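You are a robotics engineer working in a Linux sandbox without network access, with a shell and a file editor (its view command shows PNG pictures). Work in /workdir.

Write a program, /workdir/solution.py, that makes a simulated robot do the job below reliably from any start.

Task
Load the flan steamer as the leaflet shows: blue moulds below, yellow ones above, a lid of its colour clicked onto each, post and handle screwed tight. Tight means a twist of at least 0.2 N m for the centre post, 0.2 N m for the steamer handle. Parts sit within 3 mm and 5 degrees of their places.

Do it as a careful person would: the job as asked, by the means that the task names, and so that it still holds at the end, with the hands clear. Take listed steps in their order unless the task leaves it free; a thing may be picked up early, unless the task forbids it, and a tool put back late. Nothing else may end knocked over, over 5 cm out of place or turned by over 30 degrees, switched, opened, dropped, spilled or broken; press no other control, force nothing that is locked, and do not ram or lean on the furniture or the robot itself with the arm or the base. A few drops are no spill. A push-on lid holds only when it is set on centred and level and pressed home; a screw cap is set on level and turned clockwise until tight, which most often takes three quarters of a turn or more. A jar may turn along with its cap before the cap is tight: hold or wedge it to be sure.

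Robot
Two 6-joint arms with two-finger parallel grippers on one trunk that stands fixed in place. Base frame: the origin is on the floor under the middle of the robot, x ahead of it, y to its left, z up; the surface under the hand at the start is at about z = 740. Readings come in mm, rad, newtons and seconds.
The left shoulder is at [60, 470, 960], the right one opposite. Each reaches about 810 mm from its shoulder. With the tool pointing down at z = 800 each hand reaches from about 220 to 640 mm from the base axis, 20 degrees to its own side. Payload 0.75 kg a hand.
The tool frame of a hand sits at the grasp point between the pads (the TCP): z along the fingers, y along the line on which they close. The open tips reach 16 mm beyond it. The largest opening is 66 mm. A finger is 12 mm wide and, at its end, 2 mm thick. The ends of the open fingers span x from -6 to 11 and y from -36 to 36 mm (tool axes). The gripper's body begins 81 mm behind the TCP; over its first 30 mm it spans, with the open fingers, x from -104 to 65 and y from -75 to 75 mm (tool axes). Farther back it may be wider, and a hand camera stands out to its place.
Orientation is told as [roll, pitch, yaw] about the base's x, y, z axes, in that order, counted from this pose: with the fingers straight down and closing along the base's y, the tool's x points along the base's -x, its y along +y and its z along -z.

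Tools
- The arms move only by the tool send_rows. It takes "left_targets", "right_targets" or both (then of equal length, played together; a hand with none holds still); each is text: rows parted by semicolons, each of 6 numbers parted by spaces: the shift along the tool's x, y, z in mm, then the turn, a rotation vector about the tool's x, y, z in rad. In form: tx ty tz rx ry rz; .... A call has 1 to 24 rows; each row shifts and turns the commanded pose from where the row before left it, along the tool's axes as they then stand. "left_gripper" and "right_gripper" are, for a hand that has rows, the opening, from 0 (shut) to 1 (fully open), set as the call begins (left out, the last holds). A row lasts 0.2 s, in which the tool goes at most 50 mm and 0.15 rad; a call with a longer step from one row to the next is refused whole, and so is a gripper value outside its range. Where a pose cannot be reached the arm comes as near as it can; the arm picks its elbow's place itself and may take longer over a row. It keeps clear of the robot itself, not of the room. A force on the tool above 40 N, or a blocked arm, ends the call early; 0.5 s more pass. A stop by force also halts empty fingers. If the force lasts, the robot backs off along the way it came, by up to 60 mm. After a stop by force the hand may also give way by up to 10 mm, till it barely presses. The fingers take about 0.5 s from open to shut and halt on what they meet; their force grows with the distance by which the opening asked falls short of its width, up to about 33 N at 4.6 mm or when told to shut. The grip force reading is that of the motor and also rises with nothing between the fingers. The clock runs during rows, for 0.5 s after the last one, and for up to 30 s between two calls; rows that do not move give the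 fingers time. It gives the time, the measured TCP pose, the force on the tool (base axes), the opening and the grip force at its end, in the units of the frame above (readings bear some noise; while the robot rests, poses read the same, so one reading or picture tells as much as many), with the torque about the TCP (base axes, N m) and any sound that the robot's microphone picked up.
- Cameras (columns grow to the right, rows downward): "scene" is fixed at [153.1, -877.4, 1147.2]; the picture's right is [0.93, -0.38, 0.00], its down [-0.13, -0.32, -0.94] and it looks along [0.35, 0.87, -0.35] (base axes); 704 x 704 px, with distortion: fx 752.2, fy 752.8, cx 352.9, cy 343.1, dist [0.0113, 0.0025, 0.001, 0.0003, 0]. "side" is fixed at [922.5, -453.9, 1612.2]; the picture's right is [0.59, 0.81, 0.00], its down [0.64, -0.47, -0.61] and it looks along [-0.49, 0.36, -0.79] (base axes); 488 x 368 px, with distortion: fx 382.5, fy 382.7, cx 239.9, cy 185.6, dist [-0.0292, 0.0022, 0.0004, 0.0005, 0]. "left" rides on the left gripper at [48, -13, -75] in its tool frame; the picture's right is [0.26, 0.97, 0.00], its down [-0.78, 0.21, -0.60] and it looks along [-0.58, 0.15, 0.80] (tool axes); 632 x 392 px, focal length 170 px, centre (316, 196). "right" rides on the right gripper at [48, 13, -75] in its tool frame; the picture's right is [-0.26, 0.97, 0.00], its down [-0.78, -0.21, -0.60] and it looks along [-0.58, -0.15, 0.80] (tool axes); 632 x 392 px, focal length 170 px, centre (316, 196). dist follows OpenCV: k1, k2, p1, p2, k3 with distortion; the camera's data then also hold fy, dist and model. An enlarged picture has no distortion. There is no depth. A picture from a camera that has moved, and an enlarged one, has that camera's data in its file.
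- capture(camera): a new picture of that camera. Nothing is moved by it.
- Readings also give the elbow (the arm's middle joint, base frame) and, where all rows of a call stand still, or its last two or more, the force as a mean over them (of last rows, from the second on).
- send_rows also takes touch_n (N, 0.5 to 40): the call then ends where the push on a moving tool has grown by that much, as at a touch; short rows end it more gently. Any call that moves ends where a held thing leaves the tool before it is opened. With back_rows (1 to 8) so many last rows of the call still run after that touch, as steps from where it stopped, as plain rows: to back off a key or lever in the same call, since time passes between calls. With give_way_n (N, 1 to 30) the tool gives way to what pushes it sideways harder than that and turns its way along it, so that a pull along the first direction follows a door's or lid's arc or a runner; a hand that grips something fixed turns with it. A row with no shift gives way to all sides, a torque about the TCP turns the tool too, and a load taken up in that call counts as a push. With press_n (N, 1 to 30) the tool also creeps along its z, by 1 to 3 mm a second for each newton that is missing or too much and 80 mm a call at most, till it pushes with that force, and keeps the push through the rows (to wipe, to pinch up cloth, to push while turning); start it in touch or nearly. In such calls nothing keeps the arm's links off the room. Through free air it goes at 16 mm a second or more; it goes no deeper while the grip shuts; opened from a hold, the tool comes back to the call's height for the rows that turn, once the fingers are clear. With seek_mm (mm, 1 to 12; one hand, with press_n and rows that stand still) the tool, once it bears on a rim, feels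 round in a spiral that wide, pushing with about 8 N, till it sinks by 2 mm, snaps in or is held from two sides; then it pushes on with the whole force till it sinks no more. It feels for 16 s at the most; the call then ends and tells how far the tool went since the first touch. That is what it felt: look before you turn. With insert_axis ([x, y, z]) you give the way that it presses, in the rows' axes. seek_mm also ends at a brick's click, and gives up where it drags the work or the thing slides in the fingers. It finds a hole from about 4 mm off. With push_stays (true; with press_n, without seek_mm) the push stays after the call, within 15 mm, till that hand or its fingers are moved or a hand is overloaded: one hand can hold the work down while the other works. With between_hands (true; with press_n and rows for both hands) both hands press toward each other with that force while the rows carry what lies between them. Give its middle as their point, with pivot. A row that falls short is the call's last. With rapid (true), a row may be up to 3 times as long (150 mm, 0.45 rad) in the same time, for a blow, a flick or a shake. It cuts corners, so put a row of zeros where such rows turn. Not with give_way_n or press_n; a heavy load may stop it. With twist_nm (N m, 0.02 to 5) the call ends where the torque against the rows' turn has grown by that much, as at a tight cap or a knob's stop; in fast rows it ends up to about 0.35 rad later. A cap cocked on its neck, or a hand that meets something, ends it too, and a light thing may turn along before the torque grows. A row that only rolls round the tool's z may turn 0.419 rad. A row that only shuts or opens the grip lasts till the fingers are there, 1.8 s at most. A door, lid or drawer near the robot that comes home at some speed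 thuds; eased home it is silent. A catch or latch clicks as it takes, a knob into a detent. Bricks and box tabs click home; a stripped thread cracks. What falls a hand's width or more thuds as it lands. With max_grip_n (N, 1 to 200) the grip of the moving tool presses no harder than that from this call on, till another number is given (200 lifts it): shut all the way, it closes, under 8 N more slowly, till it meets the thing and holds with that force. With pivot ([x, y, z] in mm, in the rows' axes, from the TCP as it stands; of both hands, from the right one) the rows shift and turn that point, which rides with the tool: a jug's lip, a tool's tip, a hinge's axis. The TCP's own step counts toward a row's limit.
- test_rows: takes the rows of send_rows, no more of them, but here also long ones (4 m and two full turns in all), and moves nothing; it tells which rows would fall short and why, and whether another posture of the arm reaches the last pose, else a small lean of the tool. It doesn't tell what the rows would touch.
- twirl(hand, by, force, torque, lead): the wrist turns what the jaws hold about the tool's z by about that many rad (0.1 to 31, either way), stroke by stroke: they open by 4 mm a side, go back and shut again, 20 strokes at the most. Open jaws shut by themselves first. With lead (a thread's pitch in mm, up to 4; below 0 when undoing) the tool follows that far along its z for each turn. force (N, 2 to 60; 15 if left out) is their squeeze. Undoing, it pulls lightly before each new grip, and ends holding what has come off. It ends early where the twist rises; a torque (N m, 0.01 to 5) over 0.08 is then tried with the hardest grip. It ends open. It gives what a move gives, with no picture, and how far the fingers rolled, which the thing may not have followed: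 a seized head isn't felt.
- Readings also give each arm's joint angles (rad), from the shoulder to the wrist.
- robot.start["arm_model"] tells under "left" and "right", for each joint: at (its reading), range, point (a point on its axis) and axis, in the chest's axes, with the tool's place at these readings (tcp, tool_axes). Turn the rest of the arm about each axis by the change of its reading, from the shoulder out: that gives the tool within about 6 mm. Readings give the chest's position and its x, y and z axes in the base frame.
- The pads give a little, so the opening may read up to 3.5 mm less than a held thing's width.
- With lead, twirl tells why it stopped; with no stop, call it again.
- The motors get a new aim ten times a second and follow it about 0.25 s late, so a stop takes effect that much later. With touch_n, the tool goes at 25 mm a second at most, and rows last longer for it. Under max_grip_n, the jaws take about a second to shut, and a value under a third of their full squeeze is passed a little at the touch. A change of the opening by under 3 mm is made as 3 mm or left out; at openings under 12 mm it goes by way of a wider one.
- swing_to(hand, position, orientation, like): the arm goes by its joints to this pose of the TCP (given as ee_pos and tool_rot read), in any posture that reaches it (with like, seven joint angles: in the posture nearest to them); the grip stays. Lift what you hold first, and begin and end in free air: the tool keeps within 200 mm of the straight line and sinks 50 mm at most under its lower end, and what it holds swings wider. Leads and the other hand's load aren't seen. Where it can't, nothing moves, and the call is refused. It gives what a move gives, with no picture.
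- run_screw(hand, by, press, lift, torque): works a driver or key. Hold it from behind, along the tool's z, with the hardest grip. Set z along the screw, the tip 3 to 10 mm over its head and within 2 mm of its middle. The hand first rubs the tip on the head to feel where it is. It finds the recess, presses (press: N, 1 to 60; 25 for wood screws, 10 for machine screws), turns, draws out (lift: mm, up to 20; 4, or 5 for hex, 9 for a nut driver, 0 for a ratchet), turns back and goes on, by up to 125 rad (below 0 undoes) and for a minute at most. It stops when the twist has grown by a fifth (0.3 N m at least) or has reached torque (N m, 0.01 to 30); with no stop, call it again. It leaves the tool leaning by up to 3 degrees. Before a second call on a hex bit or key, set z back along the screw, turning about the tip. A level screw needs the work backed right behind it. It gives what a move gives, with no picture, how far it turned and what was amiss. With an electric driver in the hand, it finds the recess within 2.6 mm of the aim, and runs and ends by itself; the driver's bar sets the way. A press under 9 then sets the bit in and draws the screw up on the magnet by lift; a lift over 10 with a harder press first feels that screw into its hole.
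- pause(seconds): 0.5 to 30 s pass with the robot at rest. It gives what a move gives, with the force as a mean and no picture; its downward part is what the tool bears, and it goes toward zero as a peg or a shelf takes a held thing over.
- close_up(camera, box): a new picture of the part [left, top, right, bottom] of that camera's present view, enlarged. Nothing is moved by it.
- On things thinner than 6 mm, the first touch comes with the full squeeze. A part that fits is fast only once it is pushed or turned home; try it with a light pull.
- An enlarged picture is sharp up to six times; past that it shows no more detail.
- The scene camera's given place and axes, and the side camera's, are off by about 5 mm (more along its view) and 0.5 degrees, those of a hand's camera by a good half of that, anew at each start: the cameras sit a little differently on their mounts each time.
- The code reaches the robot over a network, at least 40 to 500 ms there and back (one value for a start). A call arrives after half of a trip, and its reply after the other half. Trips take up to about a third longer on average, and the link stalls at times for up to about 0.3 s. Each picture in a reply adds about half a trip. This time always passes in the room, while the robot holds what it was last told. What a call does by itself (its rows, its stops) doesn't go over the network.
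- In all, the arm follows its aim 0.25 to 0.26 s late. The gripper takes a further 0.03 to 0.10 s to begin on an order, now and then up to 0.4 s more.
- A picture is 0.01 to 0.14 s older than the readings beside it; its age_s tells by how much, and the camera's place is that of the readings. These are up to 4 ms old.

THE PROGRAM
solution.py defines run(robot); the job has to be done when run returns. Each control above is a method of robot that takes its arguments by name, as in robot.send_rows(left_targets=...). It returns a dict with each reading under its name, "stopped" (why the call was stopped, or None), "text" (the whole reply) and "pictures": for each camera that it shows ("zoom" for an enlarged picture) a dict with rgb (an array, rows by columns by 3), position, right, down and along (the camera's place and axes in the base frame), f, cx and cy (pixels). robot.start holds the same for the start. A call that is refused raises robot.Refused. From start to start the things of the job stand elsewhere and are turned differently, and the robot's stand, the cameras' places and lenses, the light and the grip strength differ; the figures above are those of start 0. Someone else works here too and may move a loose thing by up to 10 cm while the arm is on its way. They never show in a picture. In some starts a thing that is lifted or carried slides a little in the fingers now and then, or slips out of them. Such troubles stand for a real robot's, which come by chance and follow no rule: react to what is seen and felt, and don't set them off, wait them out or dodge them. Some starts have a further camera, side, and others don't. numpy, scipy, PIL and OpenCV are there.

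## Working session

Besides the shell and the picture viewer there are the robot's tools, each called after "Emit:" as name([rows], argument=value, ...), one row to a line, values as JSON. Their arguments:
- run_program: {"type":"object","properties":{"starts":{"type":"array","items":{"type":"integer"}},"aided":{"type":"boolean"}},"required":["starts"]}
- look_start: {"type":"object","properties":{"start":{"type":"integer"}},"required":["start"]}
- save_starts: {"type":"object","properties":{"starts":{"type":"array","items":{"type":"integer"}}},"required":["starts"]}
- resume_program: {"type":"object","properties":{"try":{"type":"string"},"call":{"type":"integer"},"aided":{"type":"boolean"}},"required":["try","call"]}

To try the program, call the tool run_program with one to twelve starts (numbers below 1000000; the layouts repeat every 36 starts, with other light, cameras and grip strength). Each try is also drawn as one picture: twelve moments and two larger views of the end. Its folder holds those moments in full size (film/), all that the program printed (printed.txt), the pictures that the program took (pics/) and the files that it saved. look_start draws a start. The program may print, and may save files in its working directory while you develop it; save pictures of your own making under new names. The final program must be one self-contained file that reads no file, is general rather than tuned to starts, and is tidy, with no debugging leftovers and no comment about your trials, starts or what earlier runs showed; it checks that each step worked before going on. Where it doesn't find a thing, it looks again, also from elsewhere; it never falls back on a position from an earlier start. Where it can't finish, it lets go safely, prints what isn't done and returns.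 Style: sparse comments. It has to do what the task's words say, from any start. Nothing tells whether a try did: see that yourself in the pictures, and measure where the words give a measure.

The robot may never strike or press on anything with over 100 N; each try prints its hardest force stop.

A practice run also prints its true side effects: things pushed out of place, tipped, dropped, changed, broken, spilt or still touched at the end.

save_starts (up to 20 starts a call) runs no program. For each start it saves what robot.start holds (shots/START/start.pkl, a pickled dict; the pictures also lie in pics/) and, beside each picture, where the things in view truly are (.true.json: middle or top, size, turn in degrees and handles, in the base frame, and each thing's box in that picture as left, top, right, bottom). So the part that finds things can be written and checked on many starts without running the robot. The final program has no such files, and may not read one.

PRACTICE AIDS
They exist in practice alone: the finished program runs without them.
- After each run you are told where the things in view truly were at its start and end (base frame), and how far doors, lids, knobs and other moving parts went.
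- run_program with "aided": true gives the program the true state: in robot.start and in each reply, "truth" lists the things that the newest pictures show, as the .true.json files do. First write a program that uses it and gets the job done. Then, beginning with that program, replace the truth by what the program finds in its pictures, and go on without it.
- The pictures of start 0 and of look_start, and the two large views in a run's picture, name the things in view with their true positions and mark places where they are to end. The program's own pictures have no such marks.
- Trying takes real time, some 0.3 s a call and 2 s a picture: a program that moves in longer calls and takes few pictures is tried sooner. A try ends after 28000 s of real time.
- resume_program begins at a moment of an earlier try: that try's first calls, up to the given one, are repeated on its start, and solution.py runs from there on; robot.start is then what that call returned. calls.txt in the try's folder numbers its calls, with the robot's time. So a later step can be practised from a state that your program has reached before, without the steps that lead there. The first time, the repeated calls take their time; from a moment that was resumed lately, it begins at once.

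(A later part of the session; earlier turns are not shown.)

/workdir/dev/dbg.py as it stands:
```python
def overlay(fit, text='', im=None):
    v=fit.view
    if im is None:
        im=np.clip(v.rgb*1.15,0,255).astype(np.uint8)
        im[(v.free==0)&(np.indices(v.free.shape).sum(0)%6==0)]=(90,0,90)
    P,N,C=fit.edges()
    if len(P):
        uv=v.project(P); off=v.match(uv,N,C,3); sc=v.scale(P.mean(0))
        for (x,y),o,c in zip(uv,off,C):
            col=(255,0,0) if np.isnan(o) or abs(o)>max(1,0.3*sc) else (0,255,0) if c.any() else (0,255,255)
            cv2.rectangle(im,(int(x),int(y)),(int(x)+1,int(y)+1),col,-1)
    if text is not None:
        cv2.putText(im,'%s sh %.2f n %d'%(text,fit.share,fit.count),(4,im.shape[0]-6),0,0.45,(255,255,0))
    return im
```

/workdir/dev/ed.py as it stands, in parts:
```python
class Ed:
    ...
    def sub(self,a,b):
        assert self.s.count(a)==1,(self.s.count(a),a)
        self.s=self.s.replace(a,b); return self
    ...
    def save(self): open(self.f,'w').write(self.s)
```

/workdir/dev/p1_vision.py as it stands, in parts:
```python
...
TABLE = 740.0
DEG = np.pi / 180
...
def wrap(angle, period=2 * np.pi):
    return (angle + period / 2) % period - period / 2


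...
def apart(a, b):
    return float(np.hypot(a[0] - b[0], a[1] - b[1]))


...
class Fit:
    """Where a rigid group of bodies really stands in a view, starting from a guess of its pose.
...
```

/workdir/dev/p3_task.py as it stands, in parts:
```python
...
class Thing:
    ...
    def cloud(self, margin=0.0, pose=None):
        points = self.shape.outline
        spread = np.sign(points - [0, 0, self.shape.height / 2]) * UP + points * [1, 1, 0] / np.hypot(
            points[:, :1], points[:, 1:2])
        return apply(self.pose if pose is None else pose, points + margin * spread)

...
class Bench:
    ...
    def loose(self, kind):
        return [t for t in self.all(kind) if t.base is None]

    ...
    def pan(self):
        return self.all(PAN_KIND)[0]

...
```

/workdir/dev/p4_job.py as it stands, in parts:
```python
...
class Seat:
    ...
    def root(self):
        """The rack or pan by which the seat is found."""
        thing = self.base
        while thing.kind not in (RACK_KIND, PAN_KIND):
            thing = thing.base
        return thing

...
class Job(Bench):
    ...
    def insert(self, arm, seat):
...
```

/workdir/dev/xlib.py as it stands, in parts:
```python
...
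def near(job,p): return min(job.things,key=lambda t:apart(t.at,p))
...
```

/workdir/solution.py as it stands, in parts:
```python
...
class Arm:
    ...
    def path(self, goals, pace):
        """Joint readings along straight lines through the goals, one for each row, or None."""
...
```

```bash
cd /workdir; sed -n 1460,1760p solution.py
```

```text
        if handle.floor and not self.handy(handle, handle.level()):
            any(self.relay(handle, most) for most in COSTS)
        self.handle_ready = True

    # ---- the steps

    def mount(self, seats):
        """Puts one more loose thing into one of the seats."""
        kind = seats[0].kind
        for thing in self.loose(kind):
            for seat in seats:
                if seat.takes(thing.pose, 3.5, 3.5) and kind not in LID_KINDS.values():
                    return self.adopt(thing, seat)
        shoulder = self.nearest_arm(self.pan.at).shoulder
        thing = max(self.loose(kind), key=lambda t: apart(t.at, shoulder) + 1e4 * (t.floor is None))
        lean, handy = lean_of(thing.level()), self.handy(thing, thing.level())
        for most in COSTS:
            plan = lean < 30 * DEG and self.plan(thing, seats, most)
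            if plan:
                break
            if (thing.floor is None or not handy) and self.relay(thing, most):
                return
            if most > 3 and lean > 45 * DEG and LYING in kind.leans and not handy and self.relay(thing, most, True):
                return
        else:
            raise self.doubt(thing, f"the {kind.name} can't be taken where it lies")
        arm, grasp, seat = plan
        self.tune(arm)
        if kind is RACK_KIND:
            self.look_at_stud(arm, thing, grasp, seat)
        self.pick(arm, thing, grasp, learn=kind is not RACK_KIND)
        arm.snapped = False
        self.insert(arm, seat)
        if kind in LID_KINDS.values():
            self.click_on(arm, seat)
            return self.let_go(arm, thing)
        thing.pose = arm.hand @ thing.held
        self.let_go(arm, thing)
        self.check(arm, thing, seat)

    def look_at_stud(self, arm, rack, grasp, seat):
        """Looks with the empty hand from where it will hold the rack, which then hides the stud."""
        turn, root = self.turn_at(arm, rack, seat, grasp), seat.root()
        for height, search in ((STUD + 50, 30), (STUD + 10, 4)):
            self.travel(arm, raised(seat.pose(turn) @ grasp, height), FULL_WIDTH)
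            self.sight_family(arm, arm.view(root.cloud(search + 5)), root, search, learn=True)

    def click_on(self, arm, seat):
        """Presses the held lid until it clicks."""
        lid = arm.load
        for attempt in range(3):
            if attempt:
                self.insert(arm, seat)
            before, arm.load = arm.hand, None
            try:
                for force in (8, 15, 21, 26, 30, 33):
                    if not arm.snapped:
                        arm.push(-force * UP, lid.kind.pad)
            except Stopped:
                arm.sync()
                arm.move(before, pace=8, free=False)
            arm.push(-2 * UP, lid.kind.pad)
            if arm.snapped:
                return self.adopt(lid, seat)
            arm.load = lid
            arm.move(raised(before, 10), pace=10)
        raise Trouble(f"the {lid.kind.name} didn't click")

    def check(self, arm, thing, seat):
        """Looks whether the thing that was let go sits in its seat."""
        view, rack = arm.view(np.r_[seat.surroundings(12), thing.cloud(5)]), thing.kind is RACK_KIND
        if not rack:
            self.sight_family(arm, view, seat.root(), 4)
        guess = seat.pose(yaw_of(thing.pose) - yaw_of(seat.pose()))
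        spread = (2, 1.5, 0.008, 0.03) if thing.kind in SCREWS else (3, 3, 0.03, 0.03)
        fit = self.fit(view, thing, guess, spread=spread, search=4, search_yaw=0.35 * rack)
        if not (fit.good(0.4 if thing.kind in SCREWS else 0.55) and seat.takes(fit.pose, 4 + 2 * rack, 4, 6 * DEG)):
            self.forget(thing)
            raise Trouble(f"the {thing.kind.name} doesn't sit in its place")
        thing.pose = fit.pose
        self.adopt(thing, seat)

    @staticmethod
    def adopt(thing, seat):
        """Counts the thing as a part of the steamer; a mould has some play in its ring."""
        pose = seat.pose(yaw_of(thing.pose) - yaw_of(seat.pose()))
        play = (thing.at - pose[:3, 3]) * [1, 1, 0] * (thing.kind in MOULD_KINDS.values())
        sunk = (LID_REST - LID_HOME) * UP * (thing.kind in LID_KINDS.values())
        thing.pose = frame(play / max(np.linalg.norm(play) / PLAY, 1) - sunk) @ pose
        thing.base, thing.home, thing.floor = seat.base, seat.at, None
        if thing.kind is RACK_KIND:
            thing.floor = TABLE + BOSS + (HUB + POST_HEAD) * (seat.base.kind is POST_KIND)

    def stroke(self, thing, least):
        """An arm and a tilt with which the thing can be turned about its axis, and half the angle of a stroke."""
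        pose = upright(thing.at)
        for half in [h for h in (2.75, 1.4, 1.0, 0.7, 0.5, 0.3) if h >= least or h == 0.3]:
            for tilt in np.array([0] if half > 2 else [5, 10, 15, 20, 25, 30, 35]) * DEG:
                for arm in sorted(self.arms, key=lambda arm: apart(arm.shoulder, thing.at)):
                    hands = [pose @ grasp_of(thing.kind, tilt, arm.bearing(thing.at) + part * half)
                             for part in (1, -1, 0.5, -0.5, 0)]
                    if all(self.fits(arm, hand, thing, pose, thing.base, 6) for hand in hands):
                        return arm, tilt, half
        raise Trouble(f"no hand can turn the {thing.kind.name}")

    def swing(self, arm, axis, angle, width=None, **options):
        """Turns the hand about an upright axis, anticlockwise."""
        n = int(abs(angle) / 0.135) + 1
        poses = [about(axis, angle * (k + 1) / n) @ arm.hand for k in range(n)]
        arm.move(*poses, width=width, free=width is not None, **options)

    def align(self, rack):
        """Turns the rack on its stud, by its hub or by a lid's knob, to stand to the pan's ears as the leaflet shows."""
        arm = self.nearest_arm(rack.at)
        self.tune(arm)
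        self.look_from(arm, rack.at, 330)
        view = arm.view(np.r_[rack.cloud(20), self.pan.cloud(22)])
        self.sight_family(arm, view, rack, 20)
        self.pan.pose = upright(self.pan.at, self.heading(view))
        angle, members = wrap(yaw_of(self.pan.pose) - yaw_of(rack.pose), 120 * DEG), self.family(rack)
        if abs(angle) < (2 + 0.8 * rack.trims) * DEG or rack.trims > 4:
            if abs(angle) > 5 * DEG:
                print(f"A rack stands turned by {abs(angle) / DEG:.0f} degrees from the leaflet's picture.")
            rack.aligned_with, rack.trims = len(members), 0
            return
        rack.trims += 1
        knobs = [t for t in members if t.kind in LID_KINDS.values()]
        if knobs:
            thing = min(knobs, key=lambda t: apart(t.at, arm.shoulder))
            tilt, (_, turn) = min(((tilt, self.posture(arm, thing, thing.pose, grasp_of(thing.kind, tilt), thing.base))
                                   for tilt in TILTS[:8]), key=lambda option: option[1][0])
            if turn is None:
                raise Trouble("no hand can turn the rack")
            angle = np.clip(angle, -0.3, 0.3)
        else:
            thing, (arm, tilt, half) = rack, self.stroke(rack, 0.5)
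            angle = np.clip(angle, -2 * half, 2 * half)
            turn = arm.bearing(rack.at) - angle / 2 - yaw_of(rack.pose)
        look = lambda search: self.sight_family(arm, arm.view(rack.cloud(search + 5)), rack, search)
        self.take_hold(arm, thing, grasp_of(thing.kind, tilt, turn), look)
        goal = yaw_of(rack.pose) + angle
        self.close(arm, thing)
        for _ in range(4):
            self.swing(arm, rack.at, angle)
            self.carry_along(rack, about(rack.at, angle * (abs(angle) > 0.07)) @ rack.pose)
            look(4)
            angle = wrap(goal - yaw_of(rack.pose))
            if abs(angle) < 0.9 * DEG:
                break
        self.let_go(arm, thing)

    def tighten(self, screw):
        """Runs the post or the handle down its thread stroke by stroke, then twists it tight in small steps."""
        rack, kind = screw.base, screw.kind
        arm, tilt, half = self.stroke(screw, 0)
        self.tune(arm)

        def look(search):
            self.sight_family(arm, arm.view(np.r_[rack.cloud(search), screw.cloud(5)]), rack, search)
            screw.pose = upright(screw.at, yaw_of(screw.pose))

        def turn_to(spin, width=None, pace=0.41, **options):
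            """Spin counts anticlockwise from the arm's own bearing."""
            if tilt == 0:
                return arm.roll(arm.side * arm.q[5] - spin, width, pace, **options)
            now = wrap(azimuth_of(arm.hand) - arm.bearing(screw.at))
            poses = [upright(screw.at) @ grasp_of(kind, tilt, arm.bearing(screw.at) + s)
                     for s in np.linspace(now, spin, int(abs(spin - now) / min(pace, 0.135)) + 2)[1:]]
            arm.move(*poses, width=width, free=width is not None, **options)

        self.take_hold(arm, screw, grasp_of(kind, tilt, arm.bearing(screw.at) - yaw_of(screw.pose)), look)
        gape, limit = kind.width + 13, screw.turned + 2.5 * FREE_RUN
        while screw.turned < limit and not screw.tight:
            turn_to(half, gape)
            self.close(arm, screw)
            screw.turned += 2 * half
            turn_to(-half, pace=0.41 if screw.turned < FREE_RUN else 0.05, twist_nm=0.11)
            if arm.reply["stopped"] or arm.twist > 0.7 * TIGHT:
                arm.grip(gape)
                arm.sync()
                turn_to(min(half, 1.0), gape)
                self.close(arm, screw)
                screw.tight = self.twist_home(arm, screw, tilt)
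            arm.grip(gape)
        screw.home = HUB * UP
        screw.pose = upright(apply(rack.pose, screw.home), yaw_of(screw.pose))
        self.let_go(arm, screw)
        if not screw.tight:
            raise Trouble(f"the {kind.name} doesn't get tight")

    def twist_home(self, arm, screw, tilt):
        """The post is twisted harder, so that it doesn't turn on with the upper rack when the handle gets tight."""
        twists, wanted = [0.0], TIGHT + (0.17 if screw.kind is POST_KIND else 0.05)
        while len(twists) < 17 and np.mean(twists[-2:]) < wanted:
            if tilt == 0:
                arm.roll(0.045)
            else:
                self.swing(arm, screw.at, -0.045, twist=-min(max(twists), wanted))
            twists.append(arm.twist)
        return np.convolve(twists, [0.5, 0.5]).max() >= TIGHT

    def sitter(self, seat):
        return next((t for t in self.all(seat.kind) if t.base is seat.base
                     and apart(t.at, seat.pose()[:3, 3]) < 20), None)

    def to_do(self):
        """The first step of the leaflet that is not done: its words, and the call that takes it."""
        base, height = self.pan, BOSS
        for colour, screw_kind in STOREYS:
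            seats = [Seat(RACK_KIND, base, height * UP)]
            rack = self.sitter(seats[0])
            if rack:
                seats = [Seat(MOULD_KINDS[colour], rack, ring) for ring in RINGS]
                if all(map(self.sitter, seats)):
                    seats = [Seat(LID_KINDS[colour], self.sitter(seat), LID_REST * UP) for seat in seats]
                if all(map(self.sitter, seats)):
                    seats = [Seat(screw_kind, rack, (HUB + THREAD) * UP)]
                if rack.aligned_with < len(self.family(rack)) in (1, 7):
                    return "turning the rack", self.align, rack
            free = [seat for seat in seats if not self.sitter(seat)]
            if free:
                return f"setting a {free[0].kind.name} in its place", self.mount, free
            base, height = self.sitter(seats[0]), POST_HEAD
            if not base.tight:
                return f"tightening the {screw_kind.name}", self.tighten, base
            if not self.handle_ready and self.loose(HANDLE_KIND):
                return "bringing the handle within reach", self.bring_forward, self.loose(HANDLE_KIND)[0]
        return None

    def recover(self):
        """Frees the hands after a step that went wrong; a load is stood on the table."""
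        for arm in self.arms:
            if arm in self.parked:
                continue
            thing = arm.load
            if thing and arm.width < 0.6 * thing.kind.width:
                thing.pose, arm.load = arm.hand @ thing.held, None
                self.forget(thing)
            if not arm.load and arm.width > 6:
                arm.grip(arm.width + 14, 2)
            if arm.path([raised(arm.hand, 45)], 15) and (arm.load or arm.reserve < 16):
                arm.sync()
                if arm.hand[2, 3] < TABLE + 200:
                    arm.move(raised(arm.hand, 45), pace=15)
            else:
                arm.untwist()
            if arm.load:
                self.sight_load(arm, arm.view(thing.cloud(12, arm.hand @ thing.held)))
                self.set_aside(arm, self.spare_seats(thing, lean_of(inv(thing.held) @ frame(R=DOWN)) > 58 * DEG))

    def work(self):
        """Gives None when all is done, else the step at which it gave up."""
        words, setbacks, trouble, known = "finding the parts", 0, None, {kind: kind.count for kind in KINDS}
        while setbacks < 30:
            try:
                if trouble:
                    self.recover()
                if self.missing(PAN_KIND):
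                    self.survey()
                for kind in KINDS:
                    if len(self.all(kind)) < known[kind]:
                        self.search(kind)
                    known[kind] = len(self.all(kind))
                if not self.to_do():
                    return None
                words, step, subject = self.to_do()
                if step == self.mount and not self.loose(subject[0].kind):
                    self.search(subject[0].kind)
                    if not self.loose(subject[0].kind):
                        return f"{words} (none was found)"
                step(subject)
                trouble = None
            except Exception as error:
                print(f"While {words}: {error}.")
                setbacks, trouble = setbacks + 1, error
            for arm in self.arms:
                arm.reserve = (arm.reserve + 8) % 32 if isinstance(trouble, Short) else 0
        return words

    def withdraw(self):
        """Takes both hands clear; a load that is left is set down first."""
        for attempt in range(3):
            try:
                if attempt or any(arm.load for arm in self.arms):
                    self.recover()
                for arm in self.arms:
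                    if arm not in self.parked:
                        self.park(arm)
                return
            except Exception as error:
                print(f"While withdrawing: {error}.")


def run(robot):
    job = Job(robot)
    undone = job.work()
    job.withdraw()
    print(f"Not done: {undone}, and all that follows." if undone else "The steamer is loaded.")
```

```bash
cd /workdir/dev; cp ../solution.py /tmp/sol_037.py; for n in 90 972 1132 1147 1177 1249 1308 1572; do sed -n ${n}p ../solution.py; done; cat build.py; cat ed.py
```

```text
    """Turned solids; a profile lists r, z, material, r, z, material, ..., r, z. `slack`: how far they are from round."""
        return Fit(view, guess, [(t.shape, inv(root.pose) @ t.pose) for t in members], others, spread, search, search_yaw)
        return wrap((score.argmax() - 90 + (near[6] - near[4]) / (4 * near[5] - 2 * near[4] - 2 * near[6] + 1e-9)) * DEG, np.pi)
        self.things = [t for t in self.things if t not in self.loose(thing.kind) or apart(t.at, thing.at) > 35] + [thing]
            at_rest = np.abs(lean / DEG - [0, 83, 108 if screw else 146, 180]).min() < 9 and cloud[:, 2].min() < TABLE + 15
        return points[(np.hypot(*(points - spot).T[:2]) < 72 + margin) & (np.hypot(*(points - root.at).T[:2]) < 85 + margin)]
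        """Whether the thing can be taken with ease, even past the full steamer; standing, by the arm nearest the pan."""
        """Turns the rack on its stud, by its hub or by a lid's knob, to stand to the pan's ears as the leaflet shows."""
import sys,re
final='final' in sys.argv; extra=[a for a in sys.argv[1:] if a.endswith('.py')]
rd=lambda f:open('/workdir/dev/'+f).read()
s=rd('p1_vision.py')+rd('p2_arm.py')+rd('p3_task.py')+rd('p4_job.py')
if final: s=''.join(l for l in s.splitlines(True) if not l.rstrip().endswith('#D'))
else: s+='\n\n'+rd('dbg.py')+rd('hooks.py')+''.join('\n\n'+rd(e) for e in extra)
for a in sys.argv[1:]:
    if a.endswith('.pkl'):
        import base64,zlib; s+='\nSTATE = %r\n'%base64.b64encode(zlib.compress(open(a,'rb').read()))
compile(s,'solution.py','exec'); open('/workdir/solution.py','w').write(s); print(len(s.splitlines()),'lines')
class Ed:
    def __init__(self,f): self.f=f; self.s=open(f).read()
    def sub(self,a,b):
        assert self.s.count(a)==1,(self.s.count(a),a)
        self.s=self.s.replace(a,b); return self
    def cut(self,a,b,new):
        assert self.s.count(a)==1,(self.s.count(a),a)
        i=self.s.index(a); j=self.s.index(b,i+1); self.s=self.s[:i]+new+self.s[j:]; return self
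    def save(self): open(self.f,'w').write(self.s)
```

```bash
cd /workdir/dev; cat > /tmp/tidy.py <<'EOF'
import sys; sys.path.insert(0,'/workdir/dev')
from ed import Ed
Ed('p1_vision.py').sub('''"""Turned solids; a profile lists r, z, material, r, z, material, ..., r, z. `slack`: how far they are from round."""''',
 '''"""Turned solids; a profile lists r, z, material, r, z, ..., r, z. `slack`: how far they are from round."""''').save()
e=Ed('p3_task.py')
e.sub('''        return Fit(view, guess, [(t.shape, inv(root.pose) @ t.pose) for t in members], others, spread, search, search_yaw)''',
'''        parts = [(t.shape, inv(root.pose) @ t.pose) for t in members]
        return Fit(view, guess, parts, others, spread, search, search_yaw)''')
e.sub('''        return wrap((score.argmax() - 90 + (near[6] - near[4]) / (4 * near[5] - 2 * near[4] - 2 * near[6] + 1e-9)) * DEG, np.pi)''',
'''        between = (near[6] - near[4]) / (4 * near[5] - 2 * near[4] - 2 * near[6] + 1e-9)
        return wrap((score.argmax() - 90 + between) * DEG, np.pi)''')
e.sub('''        self.things = [t for t in self.things if t not in self.loose(thing.kind) or apart(t.at, thing.at) > 35] + [thing]''',
'''        self.things = [t for t in self.things if t not in self.loose(thing.kind) or apart(t.at, thing.at) > 35]
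        self.things.append(thing)''')
e.sub('''            at_rest = np.abs(lean / DEG - [0, 83, 108 if screw else 146, 180]).min() < 9 and cloud[:, 2].min() < TABLE + 15''',
'''            at_rest = (np.abs(lean / DEG - [0, 83, 108 if screw else 146, 180]).min() < 9
                       and cloud[:, 2].min() < TABLE + 15)''')
e.save()
e=Ed('p4_job.py')
e.sub('''        return points[(np.hypot(*(points - spot).T[:2]) < 72 + margin) & (np.hypot(*(points - root.at).T[:2]) < 85 + margin)]''',
'''        return points[(np.hypot(*(points - spot).T[:2]) < 72 + margin)
                      & (np.hypot(*(points - root.at).T[:2]) < 85 + margin)]''')
e.sub('''"""Whether the thing can be taken with ease, even past the full steamer; standing, by the arm nearest the pan."""''',
'''"""Whether the thing is easy to take, even past the full steamer; standing, by the arm nearest the pan."""''')
e.sub('''"""Turns the rack on its stud, by its hub or by a lid's knob, to stand to the pan's ears as the leaflet shows."""''',
'''"""Turns the rack, by its hub or by a lid's knob, to stand to the pan's ears as the leaflet shows."""''')
e.save()
s=open('p1_vision.py').read().rstrip('\n')+'\n'; open('p1_vision.py','w').write(s)
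EOF
python /tmp/tidy.py; python build.py final; cd ..; awk 'length>120' solution.py | wc -l; diff /tmp/sol_037.py solution.py; python - <<'EOF'
import re
s=open('/workdir/solution.py').read()
print([m.start() for m in re.finditer('\n\n\n\n',s)])
import ast
t=ast.parse(s)
names={n.name for n in ast.walk(t) if isinstance(n,(ast.FunctionDef,ast.ClassDef))}
for n in sorted(names):
    if len(re.findall(r'\b'+n+r'\b',s))<2: print('unused',n)
consts={x.id for n in t.body if isinstance(n,ast.Assign) for tg in n.targets for x in ast.walk(tg) if isinstance(x,ast.Name)}
for n in sorted(consts):
    if len(re.findall(r'\b'+n+r'\b',s))<2: print('unused const',n)
print(re.findall(r'open\(|pickle|truth|import \w+',s))
EOF
```

```text
1761 lines
0
90c90
<     """Turned solids; a profile lists r, z, material, r, z, material, ..., r, z. `slack`: how far they are from round."""
---
>     """Turned solids; a profile lists r, z, material, r, z, ..., r, z. `slack`: how far they are from round."""
414d413
< 
972c971,972
<         return Fit(view, guess, [(t.shape, inv(root.pose) @ t.pose) for t in members], others, spread, search, search_yaw)
---
>         parts = [(t.shape, inv(root.pose) @ t.pose) for t in members]
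>         return Fit(view, guess, parts, others, spread, search, search_yaw)
1132c1132,1133
<         return wrap((score.argmax() - 90 + (near[6] - near[4]) / (4 * near[5] - 2 * near[4] - 2 * near[6] + 1e-9)) * DEG, np.pi)
---
>         between = (near[6] - near[4]) / (4 * near[5] - 2 * near[4] - 2 * near[6] + 1e-9)
>         return wrap((score.argmax() - 90 + between) * DEG, np.pi)
1147c1148,1149
<         self.things = [t for t in self.things if t not in self.loose(thing.kind) or apart(t.at, thing.at) > 35] + [thing]
---
>         self.things = [t for t in self.things if t not in self.loose(thing.kind) or apart(t.at, thing.at) > 35]
>         self.things.append(thing)
1177c1179,1180
<             at_rest = np.abs(lean / DEG - [0, 83, 108 if screw else 146, 180]).min() < 9 and cloud[:, 2].min() < TABLE + 15
---
>             at_rest = (np.abs(lean / DEG - [0, 83, 108 if screw else 146, 180]).min() < 9
>                        and cloud[:, 2].min() < TABLE + 15)
1249c1252,1253
<         return points[(np.hypot(*(points - spot).T[:2]) < 72 + margin) & (np.hypot(*(points - root.at).T[:2]) < 85 + margin)]
---
>         return points[(np.hypot(*(points - spot).T[:2]) < 72 + margin)
>                       & (np.hypot(*(points - root.at).T[:2]) < 85 + margin)]
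1308c1312
<         """Whether the thing can be taken with ease, even past the full steamer; standing, by the arm nearest the pan."""
---
>         """Whether the thing is easy to take, even past the full steamer; standing, by the arm nearest the pan."""
1572c1576
<         """Turns the rack on its stud, by its hub or by a lid's knob, to stand to the pan's ears as the leaflet shows."""
---
>         """Turns the rack, by its hub or by a lid's knob, to stand to the pan's ears as the leaflet shows."""
[]
['import chain', 'import cv2', 'import numpy', 'import inv']
```

Emit:
run_program(starts=[26,27,28,29,30,31,32,33,34,35])

```text
start 26: the program ran to its end; ended at 817 s after 608 calls; force stops 0; side effects: none; picture: runs/038_start26/film.png
truly, at the start (base frame, mm): steamer pan middle [440.0, 80.0, 764.0], turned -90.0 degrees; flan rack middle [528.0, 333.0, 750.0], turned -68.0 degrees; flan mould middle [337.0, 242.0, 762.0], turned -101.0 degrees; flan mould middle [302.0, -144.0, 762.0], turned -87.0 degrees; flan mould middle [317.0, 400.0, 762.0], turned -112.0 degrees; flan rack middle [479.0, -184.0, 750.0], turned -9.0 degrees; flan mould middle [298.0, 4.0, 762.0], turned -75.0 degrees; flan mould middle [338.0, 320.0, 762.0], turned -90.0 degrees; flan mould middle [338.0, -229.0, 762.0], turned -178.0 degrees; flan lid middle [448.0, -354.0, 752.0], turned -23.0 degrees; flan lid middle [487.0, 548.0, 752.0], turned -160.0 degrees; flan lid middle [647.0, -250.0, 752.0], turned -126.0 degrees; centre post middle [607.0, 103.0, 803.0], turned -66.0 degrees; flan lid middle [371.0, 497.0, 752.0], turned 177.0 degrees; flan lid middle [539.0, -329.0, 752.0], turned -3.0 degrees; flan lid middle [677.0, 515.0, 752.0], turned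 38.0 degrees
truly, at the end (base frame, mm): steamer pan middle [438.0, 81.0, 764.0], turned -90.0 degrees; flan rack middle [439.0, 80.0, 856.0], turned -91.0 degrees; flan mould middle [412.0, 128.0, 783.0], turned -103.0 degrees; flan mould middle [411.0, 37.0, 783.0], turned -86.0 degrees; flan mould middle [489.0, 81.0, 783.0], turned -138.0 degrees; flan rack middle [439.0, 82.0, 768.0], turned 29.0 degrees; flan mould middle [415.0, 125.0, 871.0], turned -84.0 degrees; flan mould middle [490.0, 79.0, 871.0], turned -102.0 degrees; flan mould middle [412.0, 36.0, 871.0], turned -154.0 degrees; flan lid middle [412.0, 128.0, 813.0], turned 30.0 degrees; flan lid middle [489.0, 81.0, 813.0], turned 147.0 degrees; flan lid middle [411.0, 37.0, 813.0], turned -88.0 degrees; centre post middle [438.0, 81.0, 827.0], turned -103.0 degrees; flan lid middle [415.0, 125.0, 900.0], turned 122.0 degrees; flan lid middle [412.0, 36.0, 900.0], turned 42.0 degrees; flan lid middle [490.0, 79.0, 900.0], turned -10.0 degrees
The steamer is loaded.

start 27: the program ran to its end; ended at 1041 s after 648 calls; force stops 0; side effects: none; picture: runs/038_start27/film.png
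truly, at the start (base frame, mm): steamer pan middle [440.0, 80.0, 764.0], turned -90.0 degrees; flan rack middle [536.0, 305.0, 750.0], turned -85.0 degrees; flan mould middle [308.0, 245.0, 762.0], turned -81.0 degrees; flan mould middle [287.0, -158.0, 762.0], turned -96.0 degrees; flan mould middle [551.0, 484.0, 762.0], turned 71.0 degrees; flan rack middle [480.0, -162.0, 750.0], turned -3.0 degrees; flan mould middle [313.0, -74.0, 762.0], turned -95.0 degrees; flan mould middle [385.0, 270.0, 762.0], turned -89.0 degrees; flan mould middle [335.0, -251.0, 762.0], turned -140.0 degrees; flan lid middle [470.0, -428.0, 752.0], turned 90.0 degrees; flan lid middle [416.0, 609.0, 752.0], turned -41.0 degrees; flan lid middle [628.0, -202.0, 752.0], turned 148.0 degrees; centre post middle [610.0, 25.0, 803.0], turned -83.0 degrees; flan lid middle [335.0, 386.0, 752.0], turned -74.0 degrees; flan lid middle [706.0, -308.0, 752.0], turned 47.0 degrees; flan lid middle [396.0, 497.0, 752.0], turned 104.0 degrees
truly, at the end (base frame, mm): steamer pan middle [439.0, 80.0, 764.0], turned -90.0 degrees; flan rack middle [438.0, 79.0, 856.0], turned -92.0 degrees; flan mould middle [490.0, 81.0, 783.0], turned -80.0 degrees; flan mould middle [413.0, 35.0, 783.0], turned -97.0 degrees; flan mould middle [415.0, 125.0, 783.0], turned 21.0 degrees; flan rack middle [440.0, 80.0, 768.0], turned 30.0 degrees; flan mould middle [414.0, 128.0, 871.0], turned -79.0 degrees; flan mould middle [489.0, 79.0, 871.0], turned -102.0 degrees; flan mould middle [410.0, 37.0, 871.0], turned -125.0 degrees; flan lid middle [413.0, 35.0, 813.0], turned 139.0 degrees; flan lid middle [490.0, 81.0, 813.0], turned -101.0 degrees; flan lid middle [415.0, 125.0, 813.0], turned -179.0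 degrees; centre post middle [439.0, 80.0, 827.0], turned -125.0 degrees; flan lid middle [489.0, 79.0, 901.0], turned -104.0 degrees; flan lid middle [410.0, 37.0, 900.0], turned 87.0 degrees; flan lid middle [414.0, 128.0, 900.0], turned 60.0 degrees
While setting a blue lid in its place: the blue lid is not where it was.
The steamer is loaded.

start 28: the program ran to its end; ended at 743 s after 620 calls; force stops 0; side effects: none; picture: runs/038_start28/film.png
truly, at the start (base frame, mm): steamer pan middle [440.0, 130.0, 764.0], turned -90.0 degrees; flan rack middle [594.0, 365.0, 750.0], turned 1.0 degrees; flan mould middle [350.0, 291.0, 762.0], turned -112.0 degrees; flan mould middle [349.0, -105.0, 762.0], turned -78.0 degrees; flan mould middle [497.0, 533.0, 762.0], turned -68.0 degrees; flan rack middle [569.0, -89.0, 750.0], turned 0.0 degrees; flan mould middle [307.0, -15.0, 762.0], turned -95.0 degrees; flan mould middle [461.0, 297.0, 762.0], turned 83.0 degrees; flan mould middle [305.0, -271.0, 762.0], turned 108.0 degrees; flan lid middle [603.0, -365.0, 752.0], turned -124.0 degrees; flan lid middle [498.0, 658.0, 752.0], turned 13.0 degrees; flan lid middle [716.0, -153.0, 752.0], turned -9.0 degrees; centre post middle [616.0, 127.0, 803.0], turned -106.0 degrees; flan lid middle [409.0, 431.0, 752.0], turned 89.0 degrees; flan lid middle [454.0, -236.0, 752.0], turned -114.0 degrees; flan lid middle [657.0, 575.0, 752.0], turned -13.0 degrees
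truly, at the end (base frame, mm): steamer pan middle [438.0, 131.0, 764.0], turned -90.0 degrees; flan rack middle [439.0, 132.0, 856.0], turned 30.0 degrees; flan mould middle [414.0, 86.0, 783.0], turned -127.0 degrees; flan mould middle [490.0, 132.0, 783.0], turned -51.0 degrees; flan mould middle [415.0, 178.0, 783.0], turned -122.0 degrees; flan rack middle [440.0, 132.0, 768.0], turned 29.0 degrees; flan mould middle [414.0, 177.0, 871.0], turned -83.0 degrees; flan mould middle [489.0, 131.0, 871.0], turned 72.0 degrees; flan mould middle [411.0, 86.0, 871.0], turned 98.0 degrees; flan lid middle [414.0, 86.0, 813.0], turned -86.0 degrees; flan lid middle [490.0, 132.0, 813.0], turned -50.0 degrees; flan lid middle [415.0, 178.0, 813.0], turned 7.0 degrees; centre post middle [438.0, 131.0, 827.0], turned -142.0 degrees; flan lid middle [489.0, 131.0, 900.0], turned 55.0 degrees; flan lid middle [411.0, 86.0, 900.0], turned -57.0 degrees; flan lid middle [414.0, 177.0, 900.0], turned -72.0 degrees
The steamer is loaded.

start 29: the program ran to its end; ended at 768 s after 617 calls; force stops 0; side effects: none; picture: runs/038_start29/film.png
truly, at the start (base frame, mm): steamer pan middle [440.0, 80.0, 764.0], turned -90.0 degrees; flan rack middle [510.0, 314.0, 750.0], turned 77.0 degrees; flan mould middle [290.0, 234.0, 762.0], turned -80.0 degrees; flan mould middle [339.0, -143.0, 762.0], turned -87.0 degrees; flan mould middle [352.0, 455.0, 762.0], turned 109.0 degrees; flan rack middle [521.0, -165.0, 750.0], turned -10.0 degrees; flan mould middle [341.0, -70.0, 762.0], turned -90.0 degrees; flan mould middle [353.0, 355.0, 762.0], turned 101.0 degrees; flan mould middle [495.0, -323.0, 762.0], turned -95.0 degrees; flan lid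 middle [339.0, -395.0, 752.0], turned 83.0 degrees; flan lid middle [488.0, 546.0, 752.0], turned 82.0 degrees; flan lid middle [762.0, -283.0, 752.0], turned -51.0 degrees; centre post middle [593.0, 113.0, 803.0], turned -91.0 degrees; flan lid middle [393.0, 597.0, 752.0], turned -116.0 degrees; flan lid middle [343.0, -263.0, 752.0], turned -75.0 degrees; flan lid middle [628.0, 513.0, 752.0], turned -37.0 degrees
truly, at the end (base frame, mm): steamer pan middle [363.0, 100.0, 764.0], turned -90.0 degrees; flan rack middle [364.0, 100.0, 856.0], turned 27.0 degrees; flan mould middle [338.0, 145.0, 783.0], turned -72.0 degrees; flan mould middle [335.0, 57.0, 783.0], turned -76.0 degrees; flan mould middle [415.0, 98.0, 783.0], turned 60.0 degrees; flan rack middle [365.0, 100.0, 768.0], turned 28.0 degrees; flan mould middle [340.0, 146.0, 871.0], turned -82.0 degrees; flan mould middle [413.0, 97.0, 871.0], turned 72.0 degrees; flan mould middle [335.0, 56.0, 871.0], turned -56.0 degrees; flan lid middle [335.0, 57.0, 813.0], turned 128.0 degrees; flan lid middle [338.0, 145.0, 813.0], turned 39.0 degrees; flan lid middle [415.0, 98.0, 813.0], turned -18.0 degrees; centre post middle [363.0, 100.0, 827.0], turned -132.0 degrees; flan lid middle [340.0, 146.0, 900.0], turned 157.0 degrees; flan lid middle [335.0, 56.0, 900.0], turned -51.0 degrees; flan lid middle [413.0, 97.0, 901.0], turned -89.0 degrees
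While setting a rack in its place: the steamer is not where it was.
The steamer is loaded.

start 30: the program ran to its end; ended at 1282 s after 887 calls; force stops 0; side effects: none; picture: runs/038_start30/film.png
truly, at the start (base frame, mm): steamer pan middle [440.0, 80.0, 764.0], turned -90.0 degrees; flan rack middle [495.0, 319.0, 750.0], turned -65.0 degrees; flan mould middle [304.0, 191.0, 762.0], turned -84.0 degrees; flan mould middle [335.0, -168.0, 762.0], turned -87.0 degrees; flan mould middle [460.0, 609.0, 762.0], turned -119.0 degrees; flan rack middle [510.0, -183.0, 750.0], turned -11.0 degrees; flan mould middle [332.0, -75.0, 762.0], turned -90.0 degrees; flan mould middle [287.0, 330.0, 762.0], turned -91.0 degrees; flan mould middle [328.0, -278.0, 762.0], turned 108.0 degrees; flan lid middle [297.0, -393.0, 752.0], turned -85.0 degrees; flan lid middle [464.0, 518.0, 752.0], turned -87.0 degrees; flan lid middle [655.0, -338.0, 752.0], turned 163.0 degrees; centre post middle [596.0, 102.0, 803.0], turned -96.0 degrees; flan lid middle [352.0, 529.0, 752.0], turned -148.0 degrees; flan lid middle [524.0, -384.0, 752.0], turned -108.0 degrees; flan lid middle [717.0, 518.0, 752.0], turned -37.0 degrees
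truly, at the end (base frame, mm): steamer pan middle [442.0, 12.0, 764.0], turned -90.0 degrees; flan rack middle [442.0, 12.0, 856.0], turned -89.0 degrees; flan mould middle [494.0, 13.0, 783.0], turned -77.0 degrees; flan mould middle [416.0, -33.0, 783.0], turned -82.0 degrees; flan mould middle [417.0, 57.0, 783.0], turned 160.0 degrees; flan rack middle [442.0, 12.0, 768.0], turned 31.0 degrees; flan mould middle [415.0, 56.0, 871.0], turned -87.0 degrees; flan mould middle [492.0, 14.0, 871.0], turned -69.0 degrees; flan mould middle [415.0, -32.0, 871.0], turned 127.0 degrees; flan lid middle [417.0, 57.0, 813.0], turned -20.0 degrees; flan lid middle [494.0, 13.0, 813.0], turned -136.0 degrees; flan lid middle [416.0, -33.0, 813.0], turned -161.0 degrees; centre post middle [442.0, 12.0, 827.0], turned -137.0 degrees; flan lid middle [492.0, 14.0, 901.0], turned -165.0 degrees; flan lid middle [415.0, -32.0, 900.0], turned -62.0 degrees; flan lid middle [415.0, 56.0, 900.0], turned -95.0 degrees
While setting a rack in its place: the rack doesn't go into its place.
While setting a rack in its place: the steamer is not where it was.
The steamer is loaded.

start 31: the program ran to its end; ended at 773 s after 638 calls; force stops 0; side effects: none; picture: runs/038_start31/film.png
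truly, at the start (base frame, mm): steamer pan middle [490.0, 130.0, 764.0], turned -90.0 degrees; flan rack middle [611.0, 351.0, 750.0], turned -175.0 degrees; flan mould middle [349.0, 205.0, 762.0], turned -71.0 degrees; flan mould middle [387.0, -103.0, 762.0], turned -73.0 degrees; flan mould middle [418.0, 325.0, 762.0], turned 111.0 degrees; flan rack middle [571.0, -118.0, 750.0], turned 5.0 degrees; flan mould middle [391.0, -20.0, 762.0], turned -90.0 degrees; flan mould middle [529.0, 620.0, 762.0], turned -167.0 degrees; flan mould middle [340.0, -206.0, 762.0], turned -82.0 degrees; flan lid middle [356.0, -322.0, 752.0], turned -130.0 degrees; flan lid middle [418.0, 475.0, 752.0], turned 51.0 degrees; flan lid middle [746.0, -271.0, 752.0], turned -13.0 degrees; centre post middle [682.0, 139.0, 803.0], turned -92.0 degrees; flan lid middle [714.0, 545.0, 752.0], turned 122.0 degrees; flan lid middle [594.0, -304.0, 752.0], turned -96.0 degrees; flan lid middle [517.0, 521.0, 752.0], turned 179.0 degrees
truly, at the end (base frame, mm): steamer pan middle [488.0, 131.0, 764.0], turned -90.0 degrees; flan rack middle [487.0, 131.0, 768.0], turned 148.0 degrees; flan mould middle [462.0, 176.0, 783.0], turned -64.0 degrees; flan mould middle [539.0, 128.0, 783.0], turned -48.0 degrees; flan mould middle [460.0, 85.0, 783.0], turned 86.0 degrees; flan rack middle [489.0, 131.0, 856.0], turned 29.0 degrees; flan mould middle [465.0, 176.0, 871.0], turned -93.0 degrees; flan mould middle [460.0, 86.0, 871.0], turned 127.0 degrees; flan mould middle [540.0, 129.0, 871.0], turned -40.0 degrees; flan lid middle [462.0, 176.0, 813.0], turned -72.0 degrees; flan lid middle [539.0, 128.0, 813.0], turned 17.0 degrees; flan lid middle [460.0, 85.0, 813.0], turned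 23.0 degrees; centre post middle [488.0, 131.0, 827.0], turned -123.0 degrees; flan lid middle [540.0, 129.0, 900.0], turned 71.0 degrees; flan lid middle [460.0, 86.0, 900.0], turned -38.0 degrees; flan lid middle [465.0, 176.0, 900.0], turned 126.0 degrees
The steamer is loaded.

start 32: the program ran to its end; ended at 924 s after 708 calls; force stops 0; side effects: none; picture: runs/038_start32/film.png
truly, at the start (base frame, mm): steamer pan middle [440.0, 80.0, 764.0], turned -90.0 degrees; flan rack middle [554.0, 345.0, 750.0], turned 72.0 degrees; flan mould middle [298.0, 226.0, 762.0], turned -103.0 degrees; flan mould middle [327.0, -160.0, 762.0], turned 11.0 degrees; flan mould middle [327.0, 447.0, 762.0], turned -6.0 degrees; flan rack middle [494.0, -153.0, 750.0], turned -12.0 degrees; flan mould middle [332.0, -78.0, 762.0], turned -97.0 degrees; flan mould middle [297.0, 315.0, 762.0], turned 104.0 degrees; flan mould middle [316.0, -426.0, 762.0], turned 76.0 degrees; flan lid middle [685.0, -318.0, 752.0], turned -141.0 degrees; flan lid middle [453.0, 570.0, 752.0], turned -88.0 degrees; flan lid middle [676.0, -164.0, 752.0], turned 98.0 degrees; centre post middle [607.0, 93.0, 803.0], turned -88.0 degrees; flan lid middle [359.0, 608.0, 752.0], turned 162.0 degrees; flan lid middle [519.0, -305.0, 752.0], turned 85.0 degrees; flan lid middle [560.0, 559.0, 752.0], turned -22.0 degrees
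truly, at the end (base frame, mm): steamer pan middle [438.0, 82.0, 764.0], turned -90.0 degrees; flan rack middle [438.0, 83.0, 856.0], turned 29.0 degrees; flan mould middle [489.0, 84.0, 783.0], turned -105.0 degrees; flan mould middle [415.0, 36.0, 783.0], turned 18.0 degrees; flan mould middle [413.0, 127.0, 783.0], turned -50.0 degrees; flan rack middle [439.0, 83.0, 768.0], turned 32.0 degrees; flan mould middle [411.0, 128.0, 871.0], turned -116.0 degrees; flan mould middle [488.0, 81.0, 871.0], turned 91.0 degrees; flan mould middle [412.0, 38.0, 871.0], turned 150.0 degrees; flan lid middle [415.0, 36.0, 813.0], turned -93.0 degrees; flan lid middle [489.0, 84.0, 813.0], turned -148.0 degrees; flan lid middle [413.0, 127.0, 813.0], turned 132.0 degrees; centre post middle [438.0, 82.0, 827.0], turned -125.0 degrees; flan lid middle [488.0, 81.0, 901.0], turned 96.0 degrees; flan lid middle [412.0, 38.0, 900.0], turned 121.0 degrees; flan lid middle [411.0, 128.0, 900.0], turned -87.0 degrees
While setting a blue lid in its place: the blue lid doesn't go into its place.
While setting a yellow mould in its place: the yellow mould is not where it was.
While setting a yellow lid in its place: the right hand can't reach [417.  24. 959.].
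The steamer is loaded.

start 33: the program ran to its end; ended at 689 s after 550 calls; force stops 0; side effects: none; picture: runs/038_start33/film.png
truly, at the start (base frame, mm): steamer pan middle [440.0, 80.0, 764.0], turned -90.0 degrees; flan rack middle [543.0, 328.0, 750.0], turned 178.0 degrees; flan mould middle [290.0, 134.0, 762.0], turned -89.0 degrees; flan mould middle [548.0, -336.0, 762.0], turned -79.0 degrees; flan mould middle [387.0, 266.0, 762.0], turned 37.0 degrees; flan rack middle [474.0, -136.0, 750.0], turned -179.0 degrees; flan mould middle [303.0, -44.0, 762.0], turned -99.0 degrees; flan mould middle [503.0, 556.0, 762.0], turned -42.0 degrees; flan mould middle [441.0, -304.0, 762.0], turned -118.0 degrees; flan lid middle [327.0, -402.0, 752.0], turned -80.0 degrees; flan lid middle [369.0, 457.0, 752.0], turned 26.0 degrees; flan lid middle [619.0, -91.0, 752.0], turned -122.0 degrees; centre post middle [625.0, 144.0, 803.0], turned -80.0 degrees; flan lid middle [374.0, 608.0, 752.0], turned -162.0 degrees; flan lid middle [650.0, -201.0, 752.0], turned 114.0 degrees; flan lid middle [760.0, 490.0, 752.0], turned -102.0 degrees
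truly, at the end (base frame, mm): steamer pan middle [438.0, 81.0, 764.0], turned -90.0 degrees; flan rack middle [437.0, 81.0, 856.0], turned 150.0 degrees; flan mould middle [414.0, 125.0, 783.0], turned -90.0 degrees; flan mould middle [412.0, 36.0, 783.0], turned -38.0 degrees; flan mould middle [489.0, 80.0, 783.0], turned 30.0 degrees; flan rack middle [437.0, 81.0, 768.0], turned 150.0 degrees; flan mould middle [412.0, 125.0, 871.0], turned -80.0 degrees; flan mould middle [488.0, 80.0, 871.0], turned -95.0 degrees; flan mould middle [411.0, 35.0, 871.0], turned -87.0 degrees; flan lid middle [412.0, 36.0, 813.0], turned -7.0 degrees; flan lid middle [489.0, 80.0, 813.0], turned -9.0 degrees; flan lid middle [414.0, 125.0, 813.0], turned -104.0 degrees; centre post middle [438.0, 81.0, 827.0], turned -123.0 degrees; flan lid middle [488.0, 80.0, 900.0], turned 136.0 degrees; flan lid middle [411.0, 35.0, 901.0], turned 145.0 degrees; flan lid middle [412.0, 125.0, 900.0], turned -152.0 degrees
While setting a yellow lid in its place: the yellow lid is not where it was.
The steamer is loaded.

start 34: the program ran to its end; ended at 1348 s after 903 calls; force stops 0; side effects: none; picture: runs/038_start34/film.png
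truly, at the start (base frame, mm): steamer pan middle [490.0, 130.0, 764.0], turned -90.0 degrees; flan rack middle [560.0, 410.0, 750.0], turned 0.0 degrees; flan mould middle [386.0, 286.0, 762.0], turned -82.0 degrees; flan mould middle [363.0, -162.0, 762.0], turned 92.0 degrees; flan mould middle [413.0, 495.0, 762.0], turned -108.0 degrees; flan rack middle [546.0, -110.0, 750.0], turned -15.0 degrees; flan mould middle [354.0, -54.0, 762.0], turned -12.0 degrees; flan mould middle [375.0, 388.0, 762.0], turned -99.0 degrees; flan mould middle [729.0, -157.0, 762.0], turned 140.0 degrees; flan lid middle [395.0, -302.0, 752.0], turned -33.0 degrees; flan lid middle [503.0, 607.0, 752.0], turned -121.0 degrees; flan lid middle [637.0, -370.0, 752.0], turned -177.0 degrees; centre post middle [648.0, 168.0, 803.0], turned -76.0 degrees; flan lid middle [400.0, 622.0, 752.0], turned -71.0 degrees; flan lid middle [502.0, -305.0, 752.0], turned -152.0 degrees; flan lid middle [628.0, 558.0, 752.0], turned -167.0 degrees
truly, at the end (base frame, mm): steamer pan middle [508.0, 46.0, 764.0], turned -87.0 degrees; flan rack middle [508.0, 45.0, 768.0], turned -86.0 degrees; flan mould middle [480.0, 88.0, 783.0], turned -96.0 degrees; flan mould middle [485.0, 1.0, 783.0], turned 98.0 degrees; flan mould middle [560.0, 52.0, 783.0], turned -118.0 degrees; flan rack middle [508.0, 48.0, 856.0], turned 34.0 degrees; flan mould middle [484.0, 1.0, 871.0], turned 0.0 degrees; flan mould middle [560.0, 52.0, 871.0], turned -94.0 degrees; flan mould middle [480.0, 90.0, 871.0], turned 153.0 degrees; flan lid middle [480.0, 88.0, 813.0], turned 22.0 degrees; flan lid middle [560.0, 52.0, 813.0], turned -154.0 degrees; flan lid middle [485.0, 1.0, 813.0], turned -134.0 degrees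; centre post middle [508.0, 46.0, 827.0], turned -121.0 degrees; flan lid middle [560.0, 52.0, 900.0], turned -172.0 degrees; flan lid middle [484.0, 1.0, 900.0], turned -137.0 degrees; flan lid middle [480.0, 90.0, 900.0], turned 125.0 degrees
While setting a rack in its place: the rack doesn't go into its place.
While setting a rack in its place: the steamer is not where it was.
The steamer is loaded.

start 35: the program ran to its end; ended at 808 s after 696 calls; force stops 1, the hardest at 40 N; side effects: none; picture: runs/038_start35/film.png
truly, at the start (base frame, mm): steamer pan middle [440.0, 80.0, 764.0], turned -90.0 degrees; flan rack middle [520.0, 308.0, 750.0], turned 3.0 degrees; flan mould middle [340.0, 230.0, 762.0], turned -90.0 degrees; flan mould middle [323.0, -102.0, 762.0], turned -99.0 degrees; flan mould middle [347.0, 405.0, 762.0], turned -100.0 degrees; flan rack middle [500.0, -152.0, 750.0], turned -10.0 degrees; flan mould middle [701.0, -194.0, 762.0], turned 38.0 degrees; flan mould middle [301.0, 318.0, 762.0], turned 170.0 degrees; flan mould middle [322.0, -253.0, 762.0], turned -70.0 degrees; flan lid middle [473.0, -301.0, 752.0], turned 84.0 degrees; flan lid middle [632.0, 466.0, 752.0], turned -81.0 degrees; flan lid middle [478.0, -423.0, 752.0], turned 132.0 degrees; centre post middle [583.0, 70.0, 803.0], turned -87.0 degrees; flan lid middle [418.0, 601.0, 752.0], turned -178.0 degrees; flan lid middle [605.0, -360.0, 752.0], turned 29.0 degrees; flan lid middle [370.0, 498.0, 752.0], turned -152.0 degrees
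truly, at the end (base frame, mm): steamer pan middle [440.0, 80.0, 764.0], turned -90.0 degrees; flan rack middle [441.0, 81.0, 856.0], turned 29.0 degrees; flan mould middle [490.0, 82.0, 783.0], turned -92.0 degrees; flan mould middle [414.0, 34.0, 783.0], turned -86.0 degrees; flan mould middle [414.0, 124.0, 783.0], turned -142.0 degrees; flan rack middle [441.0, 80.0, 768.0], turned 32.0 degrees; flan mould middle [413.0, 35.0, 871.0], turned 69.0 degrees; flan mould middle [491.0, 79.0, 871.0], turned 154.0 degrees; flan mould middle [414.0, 127.0, 871.0], turned -31.0 degrees; flan lid middle [490.0, 82.0, 813.0], turned 115.0 degrees; flan lid middle [414.0, 124.0, 813.0], turned -132.0 degrees; flan lid middle [414.0, 34.0, 813.0], turned -177.0 degrees; centre post middle [439.0, 80.0, 827.0], turned -123.0 degrees; flan lid middle [491.0, 79.0, 900.0], turned 130.0 degrees; flan lid middle [413.0, 35.0, 900.0], turned 70.0 degrees; flan lid middle [414.0, 127.0, 901.0], turned 152.0 degrees
The steamer is loaded.
```

```bash
cd /workdir; ls runs/038_start26/film; ls runs/038_start26/pics | tail -5; grep -n -i "stop" runs/038_start35/calls.txt | head; head -c 600 runs/038_start35/calls.txt
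```

```text
00_0s.png
01_37s.png
02_62s.png
03_103s.png
04_147s.png
05_187s.png
06_265s.png
07_330s.png
08_466s.png
09_641s.png
10_712s.png
11_817s.png
621_zoom.png
623_zoom.json
623_zoom.png
625_zoom.json
625_zoom.png
1 0.9 s swing_to
2 1.7 s swing_to
3 4.6 s send_rows
4 6.8 s send_rows
5 6.9 s capture
6 7.0 s close_up
7 8.9 s send_rows
8 9.0 s capture
9 9.2 s close_up
10 10.5 s close_up
11 10.7 s close_up
12 11.1 s close_up
13 13.0 s send_rows
14 13.1 s capture
15 13.3 s close_up
16 13.5 s close_up
17 13.8 s close_up
18 14.1 s close_up
19 14.3 s close_up
20 16.3 s send_rows
21 16.3 s capture
22 16.5 s close_up
23 18.1 s close_up
24 18.4 s close_up
25 20.5 s send_rows
26 20.6 s capture
27 20.8 s close_up
28 24.4 s send_rows
29 27.4 s send_rows
30 27.5 s capture
31 27.6 s close_up
32 29.5 s send_rows
33 29.6
```

```bash
cd /workdir; python - <<'EOF'
import glob, numpy as np, json
from PIL import Image, ImageDraw
ends={26:(438,81),27:(439,80),28:(438,131),29:(363,100),30:(442,12),31:(488,131),32:(438,82),33:(438,81),34:(508,46),35:(440,80)}
tiles=[]
for s,(x,y) in ends.items():
    f=sorted(glob.glob(f'runs/038_start{s}/film/11_*'))[0]
    im=Image.open(f).convert('RGB'); 
    a=np.asarray(im).astype(int)
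    # find yellow+blue cluster
    b=(a[...,2]>a[...,0]+25)&(a[...,2]>a[...,1]+10)
    ys,xs=np.nonzero(b); cx,cy=np.median(xs),np.median(ys)
    t=im.crop((int(cx-75),int(cy-115),int(cx+75),int(cy+65))).resize((300,360),Image.LANCZOS)
    ImageDraw.Draw(t).text((4,4),f'{s} {im.size}',fill=(0,255,0)); tiles.append(t)
M=Image.new('RGB',(1500,720))
for i,t in enumerate(tiles): M.paste(t,((i%5)*300,(i//5)*360))
M.save('dev/m_end038.png')
EOF
```

```text
(no output)
```

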